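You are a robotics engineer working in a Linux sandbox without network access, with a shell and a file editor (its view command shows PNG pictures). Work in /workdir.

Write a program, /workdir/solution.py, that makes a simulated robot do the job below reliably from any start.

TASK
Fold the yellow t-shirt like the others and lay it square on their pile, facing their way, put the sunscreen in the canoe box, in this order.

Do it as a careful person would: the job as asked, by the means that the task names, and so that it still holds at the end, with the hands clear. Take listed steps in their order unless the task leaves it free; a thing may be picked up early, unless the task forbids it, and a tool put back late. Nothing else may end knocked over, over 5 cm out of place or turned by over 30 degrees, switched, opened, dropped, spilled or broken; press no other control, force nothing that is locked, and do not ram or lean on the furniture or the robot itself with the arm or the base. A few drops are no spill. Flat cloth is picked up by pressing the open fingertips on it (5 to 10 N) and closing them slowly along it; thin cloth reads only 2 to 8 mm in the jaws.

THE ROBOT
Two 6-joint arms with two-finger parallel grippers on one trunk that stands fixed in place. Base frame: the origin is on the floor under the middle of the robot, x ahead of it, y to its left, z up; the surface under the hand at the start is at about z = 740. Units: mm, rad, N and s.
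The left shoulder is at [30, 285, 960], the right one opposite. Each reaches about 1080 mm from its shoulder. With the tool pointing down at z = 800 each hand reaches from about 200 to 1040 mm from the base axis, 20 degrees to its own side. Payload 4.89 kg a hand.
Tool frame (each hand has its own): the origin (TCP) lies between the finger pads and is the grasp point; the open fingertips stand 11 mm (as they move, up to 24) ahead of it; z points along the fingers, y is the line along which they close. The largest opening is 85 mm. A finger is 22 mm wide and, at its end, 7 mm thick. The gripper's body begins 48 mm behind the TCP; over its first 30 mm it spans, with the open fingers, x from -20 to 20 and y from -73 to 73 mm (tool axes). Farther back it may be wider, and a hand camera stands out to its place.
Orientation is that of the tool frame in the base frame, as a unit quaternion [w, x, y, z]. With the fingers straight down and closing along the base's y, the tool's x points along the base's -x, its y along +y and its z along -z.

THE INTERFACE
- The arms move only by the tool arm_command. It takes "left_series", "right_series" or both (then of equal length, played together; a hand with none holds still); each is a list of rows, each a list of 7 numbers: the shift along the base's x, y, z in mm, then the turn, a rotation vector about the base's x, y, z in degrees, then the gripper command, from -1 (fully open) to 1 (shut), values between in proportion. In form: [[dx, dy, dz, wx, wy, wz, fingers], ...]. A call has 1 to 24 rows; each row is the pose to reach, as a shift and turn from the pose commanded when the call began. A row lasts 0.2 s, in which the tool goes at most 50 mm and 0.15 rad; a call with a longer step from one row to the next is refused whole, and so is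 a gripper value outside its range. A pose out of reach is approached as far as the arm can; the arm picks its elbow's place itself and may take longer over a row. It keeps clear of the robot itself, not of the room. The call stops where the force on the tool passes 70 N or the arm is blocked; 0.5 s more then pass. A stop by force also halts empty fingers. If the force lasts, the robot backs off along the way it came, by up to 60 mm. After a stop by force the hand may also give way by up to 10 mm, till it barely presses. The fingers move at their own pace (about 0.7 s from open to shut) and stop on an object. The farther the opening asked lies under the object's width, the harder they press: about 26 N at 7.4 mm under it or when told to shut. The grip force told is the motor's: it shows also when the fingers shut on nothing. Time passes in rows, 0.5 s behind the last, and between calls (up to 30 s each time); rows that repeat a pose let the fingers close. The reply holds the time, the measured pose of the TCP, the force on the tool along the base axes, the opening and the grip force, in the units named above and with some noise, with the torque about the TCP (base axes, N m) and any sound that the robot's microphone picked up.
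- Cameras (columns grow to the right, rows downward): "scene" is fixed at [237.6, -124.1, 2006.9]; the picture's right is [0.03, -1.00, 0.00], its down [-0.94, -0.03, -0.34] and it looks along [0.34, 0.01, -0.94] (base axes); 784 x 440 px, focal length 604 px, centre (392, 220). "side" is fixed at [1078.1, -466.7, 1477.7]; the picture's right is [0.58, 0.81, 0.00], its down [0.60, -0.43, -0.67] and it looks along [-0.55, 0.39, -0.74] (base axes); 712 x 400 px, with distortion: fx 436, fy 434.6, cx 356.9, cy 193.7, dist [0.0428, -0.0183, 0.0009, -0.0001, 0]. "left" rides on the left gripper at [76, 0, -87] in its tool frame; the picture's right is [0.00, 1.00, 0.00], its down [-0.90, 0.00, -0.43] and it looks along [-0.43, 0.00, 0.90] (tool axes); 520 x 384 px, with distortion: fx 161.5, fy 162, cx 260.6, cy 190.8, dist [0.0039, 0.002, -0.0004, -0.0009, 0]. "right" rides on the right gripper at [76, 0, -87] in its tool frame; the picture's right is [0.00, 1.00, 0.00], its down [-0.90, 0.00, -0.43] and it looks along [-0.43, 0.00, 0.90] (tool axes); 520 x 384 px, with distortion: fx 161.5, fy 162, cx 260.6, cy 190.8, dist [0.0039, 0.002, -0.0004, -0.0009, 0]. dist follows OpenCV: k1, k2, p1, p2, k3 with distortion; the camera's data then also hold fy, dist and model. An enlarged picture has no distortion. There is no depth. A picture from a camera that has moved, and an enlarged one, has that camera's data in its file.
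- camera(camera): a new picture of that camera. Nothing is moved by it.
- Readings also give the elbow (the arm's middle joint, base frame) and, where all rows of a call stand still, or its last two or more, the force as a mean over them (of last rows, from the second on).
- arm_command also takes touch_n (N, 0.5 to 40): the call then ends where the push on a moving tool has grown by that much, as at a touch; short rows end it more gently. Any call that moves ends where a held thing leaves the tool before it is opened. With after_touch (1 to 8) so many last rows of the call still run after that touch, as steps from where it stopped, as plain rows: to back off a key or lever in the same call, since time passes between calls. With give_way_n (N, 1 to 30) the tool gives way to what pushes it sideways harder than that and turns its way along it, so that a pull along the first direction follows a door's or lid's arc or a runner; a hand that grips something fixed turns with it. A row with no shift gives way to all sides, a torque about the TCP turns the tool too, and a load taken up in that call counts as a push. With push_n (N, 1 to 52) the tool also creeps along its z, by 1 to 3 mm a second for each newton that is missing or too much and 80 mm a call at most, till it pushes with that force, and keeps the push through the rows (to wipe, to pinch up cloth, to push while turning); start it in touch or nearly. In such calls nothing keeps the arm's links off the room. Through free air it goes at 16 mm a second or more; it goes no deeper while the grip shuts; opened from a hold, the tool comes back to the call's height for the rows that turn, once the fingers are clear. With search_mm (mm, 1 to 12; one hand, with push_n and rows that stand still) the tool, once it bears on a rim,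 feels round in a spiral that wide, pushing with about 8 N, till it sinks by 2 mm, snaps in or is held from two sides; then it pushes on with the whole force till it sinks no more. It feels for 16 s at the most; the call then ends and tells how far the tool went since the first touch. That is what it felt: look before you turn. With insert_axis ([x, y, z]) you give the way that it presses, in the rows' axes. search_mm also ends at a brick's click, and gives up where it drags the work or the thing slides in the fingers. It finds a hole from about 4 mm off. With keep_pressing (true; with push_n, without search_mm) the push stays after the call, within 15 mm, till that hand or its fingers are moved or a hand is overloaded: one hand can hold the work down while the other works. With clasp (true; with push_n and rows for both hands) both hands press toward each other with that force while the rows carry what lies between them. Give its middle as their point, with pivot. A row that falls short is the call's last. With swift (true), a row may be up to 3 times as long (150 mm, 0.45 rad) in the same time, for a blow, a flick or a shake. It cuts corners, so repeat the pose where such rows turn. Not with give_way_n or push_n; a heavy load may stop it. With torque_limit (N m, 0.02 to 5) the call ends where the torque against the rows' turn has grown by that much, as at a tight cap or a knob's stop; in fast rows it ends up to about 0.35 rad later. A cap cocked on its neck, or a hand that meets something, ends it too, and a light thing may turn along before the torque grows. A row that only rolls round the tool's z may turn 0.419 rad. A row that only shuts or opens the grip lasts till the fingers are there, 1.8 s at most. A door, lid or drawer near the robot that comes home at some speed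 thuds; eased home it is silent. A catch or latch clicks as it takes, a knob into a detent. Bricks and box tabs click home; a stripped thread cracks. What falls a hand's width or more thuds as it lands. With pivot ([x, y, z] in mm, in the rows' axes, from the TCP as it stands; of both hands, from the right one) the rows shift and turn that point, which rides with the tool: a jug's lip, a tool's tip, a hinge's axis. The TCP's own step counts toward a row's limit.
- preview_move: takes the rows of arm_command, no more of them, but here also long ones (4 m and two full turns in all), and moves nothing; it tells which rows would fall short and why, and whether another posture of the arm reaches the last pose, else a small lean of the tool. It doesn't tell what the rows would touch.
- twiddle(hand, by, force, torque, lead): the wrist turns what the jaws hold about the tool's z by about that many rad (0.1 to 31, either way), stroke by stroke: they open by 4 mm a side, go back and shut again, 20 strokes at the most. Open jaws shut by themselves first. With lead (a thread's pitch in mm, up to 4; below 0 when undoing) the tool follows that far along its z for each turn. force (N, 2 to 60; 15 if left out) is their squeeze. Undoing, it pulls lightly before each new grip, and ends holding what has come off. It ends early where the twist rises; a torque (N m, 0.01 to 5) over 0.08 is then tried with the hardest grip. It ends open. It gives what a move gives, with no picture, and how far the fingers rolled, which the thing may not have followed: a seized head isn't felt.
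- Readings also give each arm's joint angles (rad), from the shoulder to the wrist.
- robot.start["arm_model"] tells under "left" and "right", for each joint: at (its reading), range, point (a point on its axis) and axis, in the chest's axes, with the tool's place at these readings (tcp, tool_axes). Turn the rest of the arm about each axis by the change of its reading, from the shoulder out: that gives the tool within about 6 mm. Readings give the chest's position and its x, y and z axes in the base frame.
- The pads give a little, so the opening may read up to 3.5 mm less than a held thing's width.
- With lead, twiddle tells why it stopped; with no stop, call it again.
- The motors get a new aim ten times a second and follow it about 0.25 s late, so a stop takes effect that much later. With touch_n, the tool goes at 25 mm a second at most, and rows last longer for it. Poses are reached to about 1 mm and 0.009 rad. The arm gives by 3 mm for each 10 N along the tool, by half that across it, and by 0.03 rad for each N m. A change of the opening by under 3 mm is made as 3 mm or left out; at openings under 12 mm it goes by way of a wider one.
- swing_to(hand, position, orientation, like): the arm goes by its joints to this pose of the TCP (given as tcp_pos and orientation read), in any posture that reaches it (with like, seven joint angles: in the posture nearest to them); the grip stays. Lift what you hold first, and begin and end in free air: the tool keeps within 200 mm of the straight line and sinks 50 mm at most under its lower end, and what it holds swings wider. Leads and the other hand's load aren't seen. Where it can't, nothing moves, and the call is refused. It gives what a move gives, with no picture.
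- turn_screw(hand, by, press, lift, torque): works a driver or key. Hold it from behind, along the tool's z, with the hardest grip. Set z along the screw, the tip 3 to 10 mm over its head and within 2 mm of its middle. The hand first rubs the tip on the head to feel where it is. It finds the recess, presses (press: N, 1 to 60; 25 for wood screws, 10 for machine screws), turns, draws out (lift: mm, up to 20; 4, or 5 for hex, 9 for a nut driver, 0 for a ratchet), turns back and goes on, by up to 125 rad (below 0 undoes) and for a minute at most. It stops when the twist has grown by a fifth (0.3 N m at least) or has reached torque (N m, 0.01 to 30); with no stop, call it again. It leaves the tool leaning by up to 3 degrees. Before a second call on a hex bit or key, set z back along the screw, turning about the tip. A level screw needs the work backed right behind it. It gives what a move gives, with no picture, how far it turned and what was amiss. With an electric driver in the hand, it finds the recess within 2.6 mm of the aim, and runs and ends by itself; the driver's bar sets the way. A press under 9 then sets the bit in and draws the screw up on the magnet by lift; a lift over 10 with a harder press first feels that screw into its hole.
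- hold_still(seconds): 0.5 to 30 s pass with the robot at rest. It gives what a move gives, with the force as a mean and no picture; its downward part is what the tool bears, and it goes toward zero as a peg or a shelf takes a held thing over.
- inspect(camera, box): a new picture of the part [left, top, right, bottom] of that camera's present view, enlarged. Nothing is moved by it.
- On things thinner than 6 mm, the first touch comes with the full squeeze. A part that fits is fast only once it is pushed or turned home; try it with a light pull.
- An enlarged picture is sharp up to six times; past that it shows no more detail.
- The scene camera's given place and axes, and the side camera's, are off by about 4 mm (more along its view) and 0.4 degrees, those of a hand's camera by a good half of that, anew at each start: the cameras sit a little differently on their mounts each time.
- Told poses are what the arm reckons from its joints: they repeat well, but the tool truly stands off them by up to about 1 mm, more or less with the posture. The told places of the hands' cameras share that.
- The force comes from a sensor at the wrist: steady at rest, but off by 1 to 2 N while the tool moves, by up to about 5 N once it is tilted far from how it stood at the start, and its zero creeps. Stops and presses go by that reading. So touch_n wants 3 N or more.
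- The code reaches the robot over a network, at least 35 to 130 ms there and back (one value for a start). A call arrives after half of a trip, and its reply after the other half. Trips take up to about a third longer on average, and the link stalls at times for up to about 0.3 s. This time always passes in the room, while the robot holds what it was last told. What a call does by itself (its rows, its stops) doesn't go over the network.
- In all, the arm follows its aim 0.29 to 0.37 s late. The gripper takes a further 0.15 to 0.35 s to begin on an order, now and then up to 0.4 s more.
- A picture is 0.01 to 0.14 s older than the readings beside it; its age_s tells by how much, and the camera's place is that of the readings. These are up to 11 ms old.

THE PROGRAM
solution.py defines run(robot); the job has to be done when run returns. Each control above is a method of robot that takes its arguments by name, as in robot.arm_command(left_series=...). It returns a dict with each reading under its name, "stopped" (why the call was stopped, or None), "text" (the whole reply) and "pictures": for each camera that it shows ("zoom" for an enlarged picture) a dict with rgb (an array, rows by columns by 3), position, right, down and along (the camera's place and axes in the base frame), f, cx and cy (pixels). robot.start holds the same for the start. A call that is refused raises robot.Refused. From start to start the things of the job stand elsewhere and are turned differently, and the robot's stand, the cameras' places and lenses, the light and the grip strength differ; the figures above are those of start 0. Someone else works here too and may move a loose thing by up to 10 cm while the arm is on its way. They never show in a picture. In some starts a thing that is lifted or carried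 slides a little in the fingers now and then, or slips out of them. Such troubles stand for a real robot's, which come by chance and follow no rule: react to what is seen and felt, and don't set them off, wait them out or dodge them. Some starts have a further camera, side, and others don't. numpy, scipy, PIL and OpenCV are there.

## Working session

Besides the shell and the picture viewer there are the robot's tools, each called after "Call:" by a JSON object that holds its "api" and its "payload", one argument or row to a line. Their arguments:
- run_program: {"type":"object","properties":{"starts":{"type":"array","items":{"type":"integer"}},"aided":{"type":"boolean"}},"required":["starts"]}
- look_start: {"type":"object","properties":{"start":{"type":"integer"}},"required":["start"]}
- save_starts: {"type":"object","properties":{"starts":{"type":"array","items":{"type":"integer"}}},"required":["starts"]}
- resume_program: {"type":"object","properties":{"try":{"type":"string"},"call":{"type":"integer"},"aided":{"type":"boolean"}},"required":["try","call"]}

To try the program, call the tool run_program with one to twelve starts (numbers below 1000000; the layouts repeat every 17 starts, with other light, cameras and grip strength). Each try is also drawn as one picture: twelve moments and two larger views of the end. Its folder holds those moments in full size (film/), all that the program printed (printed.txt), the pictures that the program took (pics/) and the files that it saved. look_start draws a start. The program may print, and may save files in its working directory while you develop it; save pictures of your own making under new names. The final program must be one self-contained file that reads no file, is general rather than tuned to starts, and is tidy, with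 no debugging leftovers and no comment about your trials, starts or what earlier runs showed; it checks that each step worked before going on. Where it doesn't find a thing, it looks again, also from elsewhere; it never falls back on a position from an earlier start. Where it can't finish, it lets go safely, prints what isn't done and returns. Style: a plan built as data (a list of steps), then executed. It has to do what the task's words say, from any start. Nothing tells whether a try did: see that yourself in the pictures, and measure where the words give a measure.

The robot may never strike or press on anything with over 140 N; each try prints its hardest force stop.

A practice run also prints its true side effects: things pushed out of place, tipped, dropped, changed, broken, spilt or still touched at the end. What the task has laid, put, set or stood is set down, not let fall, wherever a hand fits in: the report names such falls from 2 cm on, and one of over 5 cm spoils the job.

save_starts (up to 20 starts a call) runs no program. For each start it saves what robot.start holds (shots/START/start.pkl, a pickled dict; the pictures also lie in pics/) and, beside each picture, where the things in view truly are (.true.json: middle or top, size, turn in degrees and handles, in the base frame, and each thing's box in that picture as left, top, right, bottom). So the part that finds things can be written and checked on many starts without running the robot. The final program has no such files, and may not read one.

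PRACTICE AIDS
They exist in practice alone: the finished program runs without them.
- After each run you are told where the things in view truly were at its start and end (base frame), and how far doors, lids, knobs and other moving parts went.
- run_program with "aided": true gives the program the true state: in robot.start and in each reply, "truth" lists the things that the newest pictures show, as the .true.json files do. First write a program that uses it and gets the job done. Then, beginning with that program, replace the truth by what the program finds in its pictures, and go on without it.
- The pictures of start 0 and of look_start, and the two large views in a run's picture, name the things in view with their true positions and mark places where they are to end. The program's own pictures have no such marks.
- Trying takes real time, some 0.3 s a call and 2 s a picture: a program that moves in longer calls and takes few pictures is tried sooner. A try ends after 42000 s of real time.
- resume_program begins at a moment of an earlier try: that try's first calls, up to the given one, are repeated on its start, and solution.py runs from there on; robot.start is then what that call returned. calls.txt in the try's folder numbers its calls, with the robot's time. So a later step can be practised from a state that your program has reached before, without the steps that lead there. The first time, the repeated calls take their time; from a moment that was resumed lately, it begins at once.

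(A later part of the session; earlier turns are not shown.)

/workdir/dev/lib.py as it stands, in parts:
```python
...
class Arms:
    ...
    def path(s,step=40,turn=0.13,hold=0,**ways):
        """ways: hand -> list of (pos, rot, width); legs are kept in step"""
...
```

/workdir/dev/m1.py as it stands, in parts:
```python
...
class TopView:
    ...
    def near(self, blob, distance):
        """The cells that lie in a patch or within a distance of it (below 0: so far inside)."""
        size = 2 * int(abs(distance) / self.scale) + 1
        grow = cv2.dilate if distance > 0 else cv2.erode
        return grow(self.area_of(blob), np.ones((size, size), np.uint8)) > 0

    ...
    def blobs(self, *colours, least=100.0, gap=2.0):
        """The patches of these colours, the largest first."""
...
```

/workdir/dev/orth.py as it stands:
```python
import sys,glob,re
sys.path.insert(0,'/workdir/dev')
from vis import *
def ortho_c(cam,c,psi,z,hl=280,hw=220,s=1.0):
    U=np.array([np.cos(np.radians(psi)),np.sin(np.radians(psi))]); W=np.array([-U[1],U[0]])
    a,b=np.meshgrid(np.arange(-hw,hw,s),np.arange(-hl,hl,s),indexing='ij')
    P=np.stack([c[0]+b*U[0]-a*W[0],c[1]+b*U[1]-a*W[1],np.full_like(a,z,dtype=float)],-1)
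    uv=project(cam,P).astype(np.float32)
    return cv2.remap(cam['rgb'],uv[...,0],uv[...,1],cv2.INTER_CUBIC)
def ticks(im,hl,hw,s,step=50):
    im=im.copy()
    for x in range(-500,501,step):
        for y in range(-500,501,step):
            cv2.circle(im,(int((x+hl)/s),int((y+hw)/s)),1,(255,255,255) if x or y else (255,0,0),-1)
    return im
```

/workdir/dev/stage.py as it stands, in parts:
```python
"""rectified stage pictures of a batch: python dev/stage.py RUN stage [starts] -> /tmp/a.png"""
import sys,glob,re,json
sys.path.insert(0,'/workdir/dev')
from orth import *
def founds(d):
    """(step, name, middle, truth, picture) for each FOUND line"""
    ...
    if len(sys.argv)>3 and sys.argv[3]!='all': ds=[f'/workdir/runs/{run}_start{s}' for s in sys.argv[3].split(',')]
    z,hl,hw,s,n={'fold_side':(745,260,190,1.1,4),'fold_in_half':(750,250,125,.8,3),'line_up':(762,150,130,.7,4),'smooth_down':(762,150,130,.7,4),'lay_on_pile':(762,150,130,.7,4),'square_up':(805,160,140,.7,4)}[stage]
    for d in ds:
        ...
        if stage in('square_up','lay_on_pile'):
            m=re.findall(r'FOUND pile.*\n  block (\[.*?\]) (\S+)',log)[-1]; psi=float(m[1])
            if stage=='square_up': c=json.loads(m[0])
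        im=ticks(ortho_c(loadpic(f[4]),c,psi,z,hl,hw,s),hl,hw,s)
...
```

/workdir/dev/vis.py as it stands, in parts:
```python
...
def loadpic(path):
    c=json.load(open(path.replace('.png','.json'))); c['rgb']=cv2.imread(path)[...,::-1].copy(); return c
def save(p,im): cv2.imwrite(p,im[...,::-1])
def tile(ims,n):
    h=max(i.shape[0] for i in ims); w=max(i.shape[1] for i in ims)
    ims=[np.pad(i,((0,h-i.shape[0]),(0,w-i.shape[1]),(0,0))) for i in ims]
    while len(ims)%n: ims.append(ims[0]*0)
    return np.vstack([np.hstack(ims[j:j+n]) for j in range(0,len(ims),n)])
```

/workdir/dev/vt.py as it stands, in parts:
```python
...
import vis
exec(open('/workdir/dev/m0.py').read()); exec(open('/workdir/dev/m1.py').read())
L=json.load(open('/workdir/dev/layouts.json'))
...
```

View /tmp/s3.png

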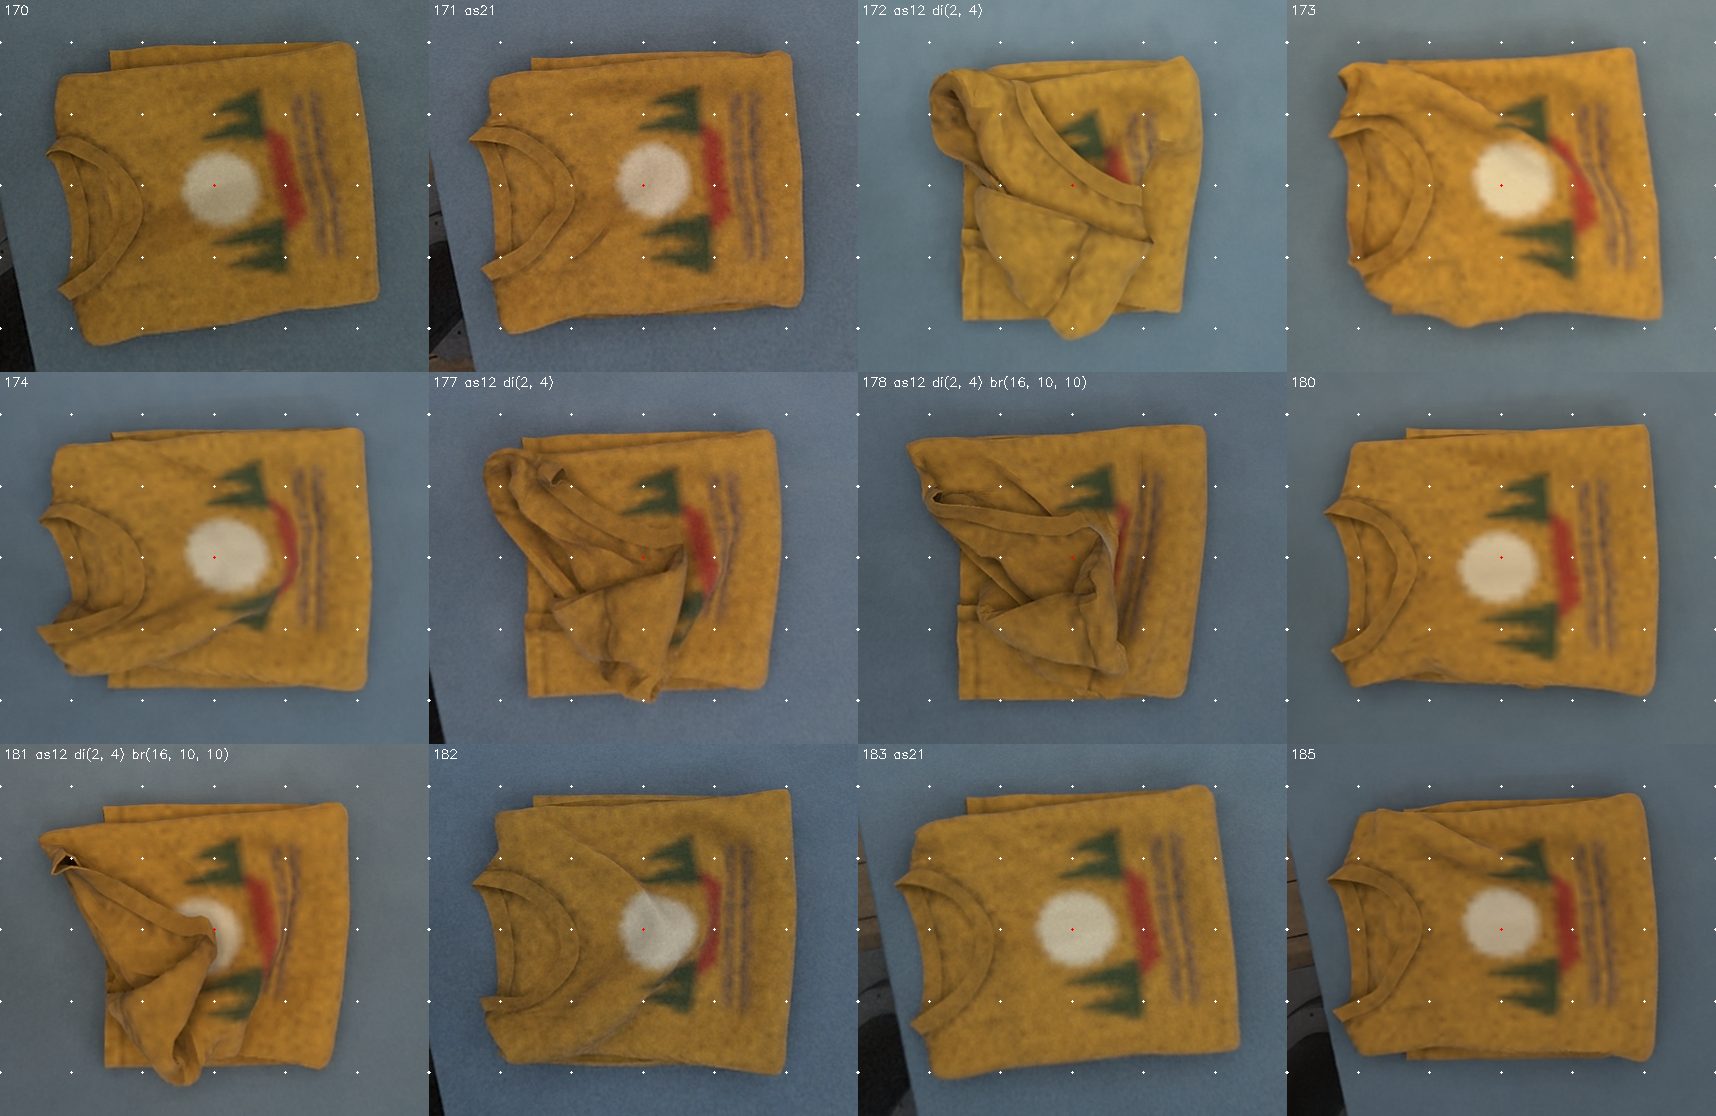

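View /tmp/s4.png

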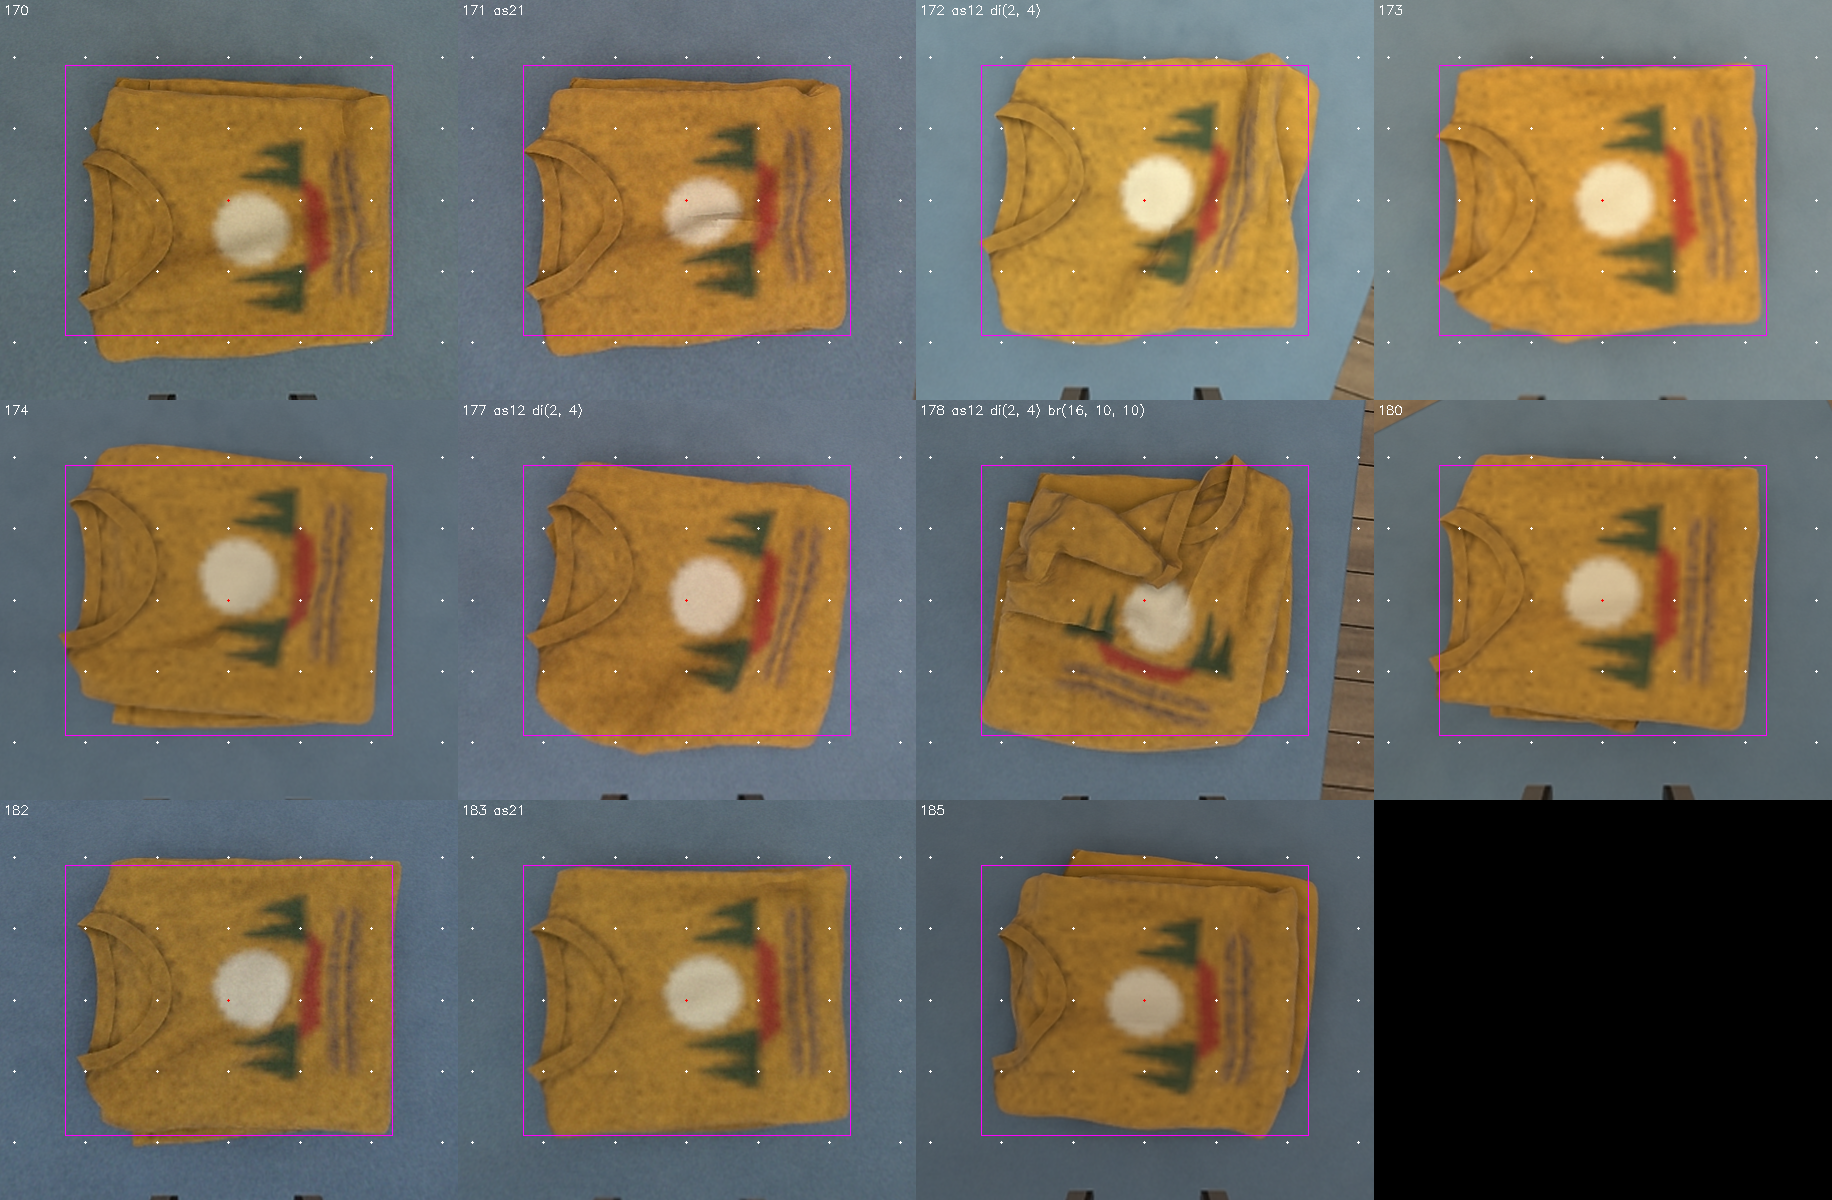

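```bash
cd /workdir; cat > dev/seq.py <<'EOF'
"""all shirt finds from a step on: python dev/seq.py RUN starts firststep"""
import sys; sys.path.insert(0,'/workdir/dev')
from stage import *
run,starts,first=sys.argv[1:4]; rows=[]
for st in starts.split(','):
    F=[f for f in founds(f'/workdir/runs/{run}_start{st}') if f[1]=='shirt']; k=[f[0] for f in F].index(first); ims=[]
    for f in F[k:k+6]:
        im=ticks(ortho_c(loadpic(f[4]),f[2],0,762 if f[0]!='square_up' else 805,150,140,1.),150,140,1.)
        cv2.putText(im,f'{st} {f[0]} {f[2][0]:.0f},{f[2][1]:.0f}',(3,14),0,.42,(255,255,255),1); ims.append(im)
    rows+=ims+[ims[0]*0]*(6-len(ims))
save('/tmp/a.png',tile(rows,6))
EOF
python dev/seq.py 018 172,177,178,181 smooth_down; sed -n '/STEP smooth_down/,/STEP square/p' runs/018_start177/log.txt | cut -c1-130; for s in 170 171 185 173; do sed -n '/STEP lay_on_pile/,/STEP square/p' runs/018_start$s/log.txt | cut -c1-130; done
```

```text
STEP smooth_down 1736
  t=122.1   | r (579 -289) h220 y79 F[0, 0, 0] w25.6 g0 
  t=123.6   | l (377 181) h190 y-99 F[0, 0, 0] w26.4 g0 
FOUND shirt [414.5, 224.9] 32476 null
  block [407.4, 223.0] -9.9 205.3 179.5
  emblem None
  shoulders 205.3 180.4
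  t=126.9   | l (478 175) h110 y-9 F[0, 0, 0] w85.2 g0 
  t=131.2   | l (270 211) h110 y-9 F[0, 0, 0] w85.2 g0 
  t=134.5   | l (389 179) h190 y-100 F[0, 0, 0] w85.2 g0 
  t=135.8   | l (333 171) h191 y-99 F[1, 0, 0] w85.2 g0 
FOUND shirt [342.2, 215.7] 35370 null
  block [350.9, 216.5] -14.4 250.2 177.6
  emblem None
  shoulders 218.8 243.8
STEP line_up 1790
  t=139.4   | l (787 455) h213 y-30 F[1, 0, 0] w85.2 g0 
FOUND pile [752.2, 478.3] 36717 null
  block [749.8, 478.3] 0.2 220.2 177.9
  t=142.7   | l (350 169) h191 y-104 F[0, 0, 0] w85.2 g0 
FOUND shirt [342.0, 215.6] 35795 null
  block [347.9, 216.2] -21.9 254.9 172.5
  emblem None
  to go [89.3, 94.8] 22.2 20.2
  t=146.1   | l (456 225) h86 y-21 F[0, 0, 0] w45.2 g0 
  changed 0.0
  t=147.5   | l (456 225) h12 y-22 F[0, 0, 0] w45.2 g0 
  t=148.6 {'push_n': 7}  | l (455 224) h8 y-22 F[0, 0, 1] w45.2 g0 
  t=150.8 {'push_n': 7}  | l (448 205) h7 y-22 F[1, 1, 4] w3.2 g35 
  t=153.3   | l (561 296) h22 y0 F[0, 0, 0] w2.8 g34 
  t=155.8   | l (562 296) h86 y0 F[0, 0, 0] w30.0 g0 
STEP lay_on_pile 1939
  t=157.9   | l (787 456) h214 y-30 F[0, 0, 0] w30.0 g0 
FOUND pile [751.9, 478.2] 36810 null
  block [749.4, 478.2] 0.2 220.2 178.1
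  t=160.6   | l (479 220) h190 y-89 F[1, 0, 0] w30.0 g0 
FOUND shirt [457.8, 264.5] 35269 null
  block [462.3, 266.0] -6.5 250.3 173.9
  emblem None
  grip [77.1, 61.0] 39.2
  t=162.6   | l (579 313) h87 y-96 F[0, 0, 0] w45.2 g0 
  changed 0.0
  t=164.0   | l (580 313) h12 y-96 F[0, 0, 0] w45.2 g0 
  t=165.1 {'push_n': 7}  | l (579 314) h7 y-96 F[0, 0, 0] w45.2 g0 
  t=167.2 {'push_n': 7}  | l (557 316) h1 y-96 F[1, 0, 0] w0.0 g28 
MISSED left
  t=170.0   | l (566 315) h66 y-96 F[0, 0, 0] w26.0 g0 
  t=171.3   | l (575 314) h12 y-96 F[0, 0, 0] w52.8 g0 
  t=172.4 {'push_n': 7}  | l (575 314) h8 y-96 F[0, 0, 1] w52.8 g0 
  t=174.5 {'push_n': 7}  | l (550 317) h2 y-96 F[0, 0, 5] w0.0 g26 
MISSED left
  t=177.5   | l (558 315) h65 y-96 F[0, 1, 0] w26.0 g0 
  t=178.8   | l (571 315) h11 y-96 F[0, 0, 0] w60.8 g0 
  t=179.9 {'push_n': 7}  | l (571 315) h7 y-96 F[1, 0, 1] w60.8 g0 
  t=182.1 {'push_n': 7}  | l (542 319) h4 y-96 F[1, -1, 6] w0.4 g35 
MISSED left
  t=186.0   | l (550 317) h67 y-96 F[0, 0, 0] w26.4 g0 
AGAIN the fingers did not get hold of the shirt
  t=188.5   | l (787 456) h213 y-30 F[0, 0, 0] w26.4 g0 
FOUND pile [752.1, 478.3] 36691 null
  block [749.6, 478.3] 0.2 220.2 177.8
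  t=191.7   | l (468 218) h190 y-96 F[0, 0, 0] w26.4 g0 
FOUND shirt [459.4, 264.3] 35730 null
  block [460.5, 264.2] -13.1 248.6 173.2
  emblem None
  grip [77.1, 60.6] 40.9
  t=193.4   | l (583 298) h87 y-103 F[0, 0, 0] w44.8 g0 
  changed 0.0
  t=194.9   | l (581 298) h11 y-103 F[0, 1, 1] w44.8 g0 
  t=196.0 {'push_n': 7}  | l (581 298) h6 y-103 F[0, 0, 1] w44.8 g0 
  t=198.1 {'push_n': 7}  | l (561 302) h6 y-103 F[2, -1, 5] w3.2 g9 
  t=201.4   | l (837 542) h56 y-92 F[-1, -1, 0] w2.8 g9 
  t=204.1   | l (838 541) h121 y-92 F[0, 0, -1] w30.0 g0 
STEP square_up 2183
STEP lay_on_pile 1670
  t=136.7   | l (757 485) h214 y-30 F[0, 0, 0] w30.4 g0 
FOUND pile [722.3, 507.6] 37094 null
  block [719.8, 507.0] 13.6 221.6 178.8
  t=139.5   | l (516 190) h190 y-76 F[0, 0, 0] w30.4 g0 
FOUND shirt [507.5, 227.2] 37615 null
  block [505.7, 228.0] 13.9 225.2 183.5
  emblem None
  grip [77.8, 62.4] 38.7
  t=141.5   | l (586 312) h87 y-76 F[0, -1, 0] w45.2 g0 
  changed 10.2
  t=143.0   | l (586 312) h11 y-76 F[0, 0, 1] w45.2 g0 
  t=144.1 {'push_n': 7}  | l (586 311) h6 y-76 F[0, 0, 1] w45.2 g0 
  t=146.3 {'push_n': 7}  | l (567 307) h7 y-76 F[2, 0, 5] w7.3 g28 
  t=149.4   | l (792 590) h57 y-78 F[-1, -1, 1] w7.3 g28 
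  t=152.0   | l (792 590) h121 y-78 F[0, 0, 0] w30.4 g0 
STEP square_up 1829
STEP lay_on_pile 1907
  t=149.2   | l (865 460) h216 y-30 F[-1, -1, 0] w30.0 g0 
FOUND pile [830.4, 483.2] 36994 null
  block [828.0, 482.8] 9.4 221.0 178.6
  t=152.0   | l (601 182) h191 y-80 F[0, 0, 1] w30.0 g0 
FOUND shirt [593.6, 217.5] 36926 null
  block [592.1, 218.3] 3.7 228.4 174.9
  emblem None
  grip [77.8, 61.4] 40.3
  t=153.8   | l (688 286) h86 y-86 F[0, 0, 0] w45.1 g0 
  changed 9.0
  t=155.4   | l (688 285) h12 y-86 F[0, 0, 1] w45.1 g0 
  t=156.6 {'push_n': 7}  | l (687 285) h6 y-86 F[0, 1, 0] w45.1 g0 
  t=158.8 {'push_n': 7}  | l (667 284) h8 y-86 F[2, 0, 6] w8.1 g18 
  t=162.3   | l (905 560) h59 y-82 F[-1, -1, 1] w7.6 g17 
  t=164.9   | l (906 560) h123 y-82 F[0, 0, 0] w30.5 g0 
STEP square_up 2023
STEP lay_on_pile 1648
  t=138.2   | l (780 537) h211 y-30 F[0, 0, 0] w30.4 g0 
FOUND pile [745.5, 560.3] 36767 null
  block [743.1, 559.6] 13.9 220.7 178.0
  t=141.1   | l (541 244) h190 y-76 F[0, 1, 0] w30.4 g0 
FOUND shirt [542.0, 281.7] 35038 null
  block [539.8, 282.0] 9.3 224.3 170.2
  emblem None
  grip [77.2, 59.1] 40.8
  t=143.1   | l (627 355) h87 y-80 F[0, 1, 1] w44.8 g0 
  changed 0.0
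  t=144.7   | l (627 356) h11 y-80 F[0, 2, 1] w44.8 g0 
  t=146.0 {'push_n': 7}  | l (626 356) h9 y-80 F[0, 2, 1] w44.8 g0 
  t=148.2 {'push_n': 7}  | l (607 353) h10 y-80 F[-1, 2, 7] w6.4 g27 
  t=151.5   | l (814 640) h54 y-78 F[-2, -1, 4] w6.0 g27 
  t=154.6   | l (815 640) h118 y-78 F[0, 0, -1] w30.0 g0 
STEP square_up 1839
STEP lay_on_pile 1526
  t=129.8   | l (702 498) h216 y-30 F[0, 0, 0] w30.0 g0 
FOUND pile [667.8, 520.6] 36799 null
  block [665.4, 520.2] 8.7 220.5 178.1
  t=132.6   | l (436 224) h190 y-81 F[0, -1, 0] w30.0 g0 
FOUND shirt [435.9, 265.5] 37243 null
  block [431.6, 264.7] 7.9 227.4 176.9
  white 1901.9
  emblem [12.4, 3.3]
  grip [77.2, 62.4] 39.0
  t=134.6   | l (522 341) h86 y-82 F[-1, 0, 1] w45.2 g0 
  changed 0.0
  t=136.0   | l (521 340) h12 y-81 F[-1, -1, 1] w45.2 g0 
  t=137.2 {'push_n': 7}  | l (520 340) h8 y-81 F[0, 0, 2] w45.2 g0 
  t=139.4 {'push_n': 7}  | l (501 337) h9 y-81 F[1, -1, 5] w6.8 g12 
  t=142.5   | l (743 597) h59 y-83 F[-1, -1, 1] w6.8 g11 
  t=145.1   | l (744 597) h124 y-83 F[-1, -1, 0] w30.0 g0 
STEP square_up 1727
```

View /tmp/a.png

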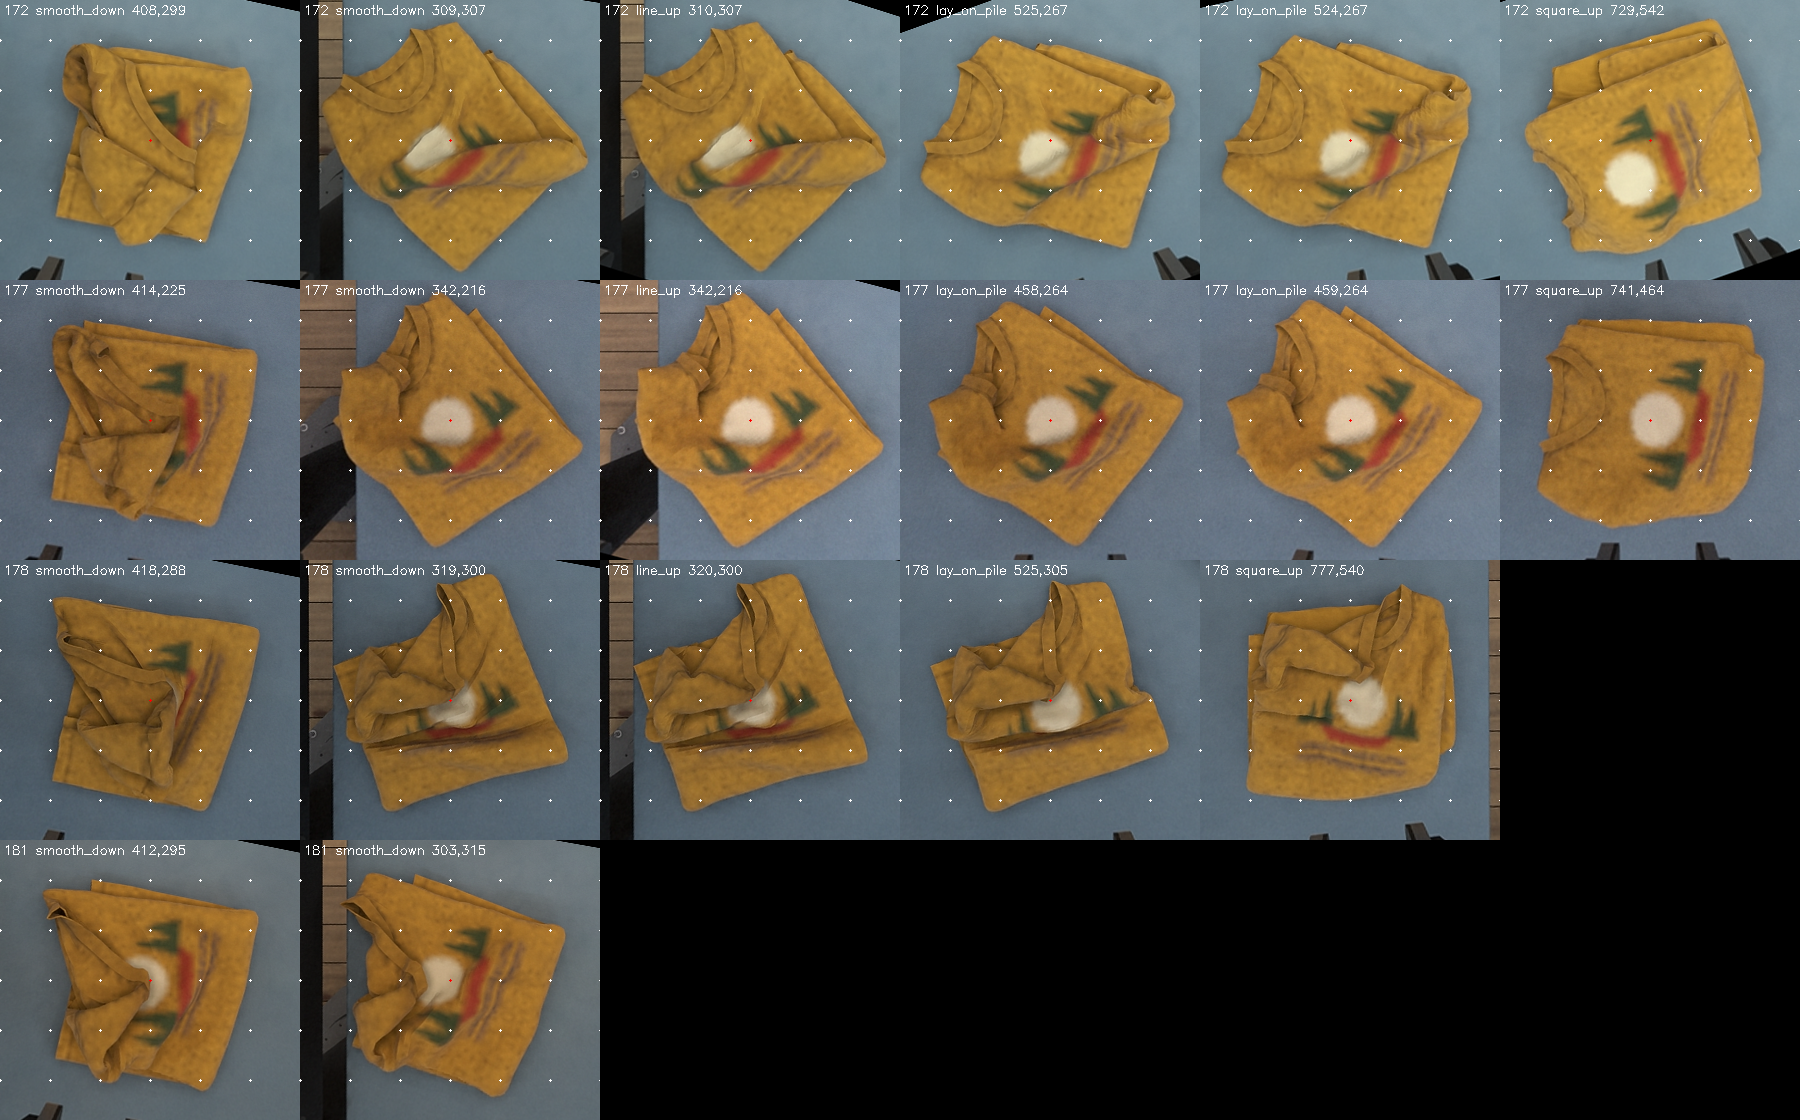

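```bash
cd /workdir; cat > /tmp/t.py <<'EOF'
import sys; sys.path.insert(0,'/workdir/dev')
from stage import *
g={}; exec(open('/workdir/dev/m0.py').read()+open('/workdir/dev/m1.py').read(),g)
ims=[]
for st in (170,171,185,173,183,174):
    d=f'/workdir/runs/018_start{st}'; F=[f for f in founds(d) if f[1]=='shirt']; log=open(d+'/log.txt').read()
    m=re.findall(r'FOUND pile.*\n  block (\[.*?\]) (\S+)',log)[-1]; psi=float(m[1])
    for name,z in (('lay_on_pile',762),('square_up',798)):
        f=[x for x in F if x[0]==name][0]; pic=loadpic(f[4])
        c=f[2] if name!='square_up' else json.loads(m[0])
        im=ticks(ortho_c(pic,c,psi,z,140,125,.62),140,125,.62); cv2.putText(im,f'{st} {name}',(3,14),0,.42,(255,255,255),1); ims.append(im)
        v=g['TopView'](pic,np.array(f[2]),200,z-740); b=v.blobs('yellow',least=12000)[0]
        ins=v.near(b,-10)&(v.yellowness<0.45)&(abs(v.redness-.15)<.25)
        pr=lambda a:np.percentile(a[ins],[3,25,50,97]).round(2).tolist()
        print(st,name,int(ins.sum()*v.scale**2),'r',pr(v.redness),'y',pr(v.yellowness),'l',pr(v.light))
save('/tmp/a.png',tile(ims,4))
EOF
python /tmp/t.py; grep -h "pile top" runs/017_*/log.txt runs/016_*/log.txt | cut -c10-13 | tr '\n' ' '
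```

```text
170 lay_on_pile 1908 r [0.22, 0.23, 0.24, 0.31] y [0.26, 0.29, 0.31, 0.43] l [0.23, 0.31, 0.39, 0.52]
170 square_up 2142 r [0.21, 0.22, 0.23, 0.3] y [0.25, 0.27, 0.28, 0.43] l [0.22, 0.33, 0.41, 0.52]
171 lay_on_pile 1540 r [0.23, 0.24, 0.25, 0.32] y [0.27, 0.29, 0.31, 0.43] l [0.15, 0.29, 0.37, 0.5]
171 square_up 1939 r [0.22, 0.23, 0.24, 0.31] y [0.27, 0.28, 0.3, 0.43] l [0.15, 0.32, 0.41, 0.51]
185 lay_on_pile 1927 r [0.18, 0.23, 0.24, 0.31] y [0.28, 0.29, 0.29, 0.44] l [-0.43, 0.39, 0.45, 0.53]
185 square_up 1953 r [0.23, 0.24, 0.24, 0.31] y [0.27, 0.28, 0.29, 0.43] l [0.31, 0.45, 0.48, 0.56]
173 lay_on_pile 2242 r [0.14, 0.15, 0.19, 0.31] y [0.26, 0.26, 0.27, 0.42] l [0.27, 0.41, 0.47, 0.5]
173 square_up 2324 r [0.18, 0.19, 0.2, 0.3] y [0.24, 0.24, 0.25, 0.42] l [0.27, 0.42, 0.46, 0.49]
183 lay_on_pile 2212 r [0.22, 0.23, 0.24, 0.31] y [0.26, 0.27, 0.28, 0.42] l [0.32, 0.47, 0.5, 0.55]
183 square_up 2248 r [0.22, 0.23, 0.23, 0.31] y [0.26, 0.27, 0.27, 0.42] l [0.32, 0.47, 0.5, 0.55]
174 lay_on_pile 2341 r [0.2, 0.23, 0.24, 0.32] y [0.27, 0.27, 0.28, 0.44] l [-0.45, 0.38, 0.43, 0.47]
174 square_up 2275 r [0.22, 0.23, 0.23, 0.31] y [0.27, 0.27, 0.27, 0.43] l [0.26, 0.42, 0.48, 0.5]
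39.0 37.0 38.0 34.0 38.0 40.0 32.0 33.0 33.0 37.0 33.0 33.0 33.0 38.0 28.0 32.0 36.0 33.0 39.0 36.0 32.0 38.0 32.0 38.0 
```

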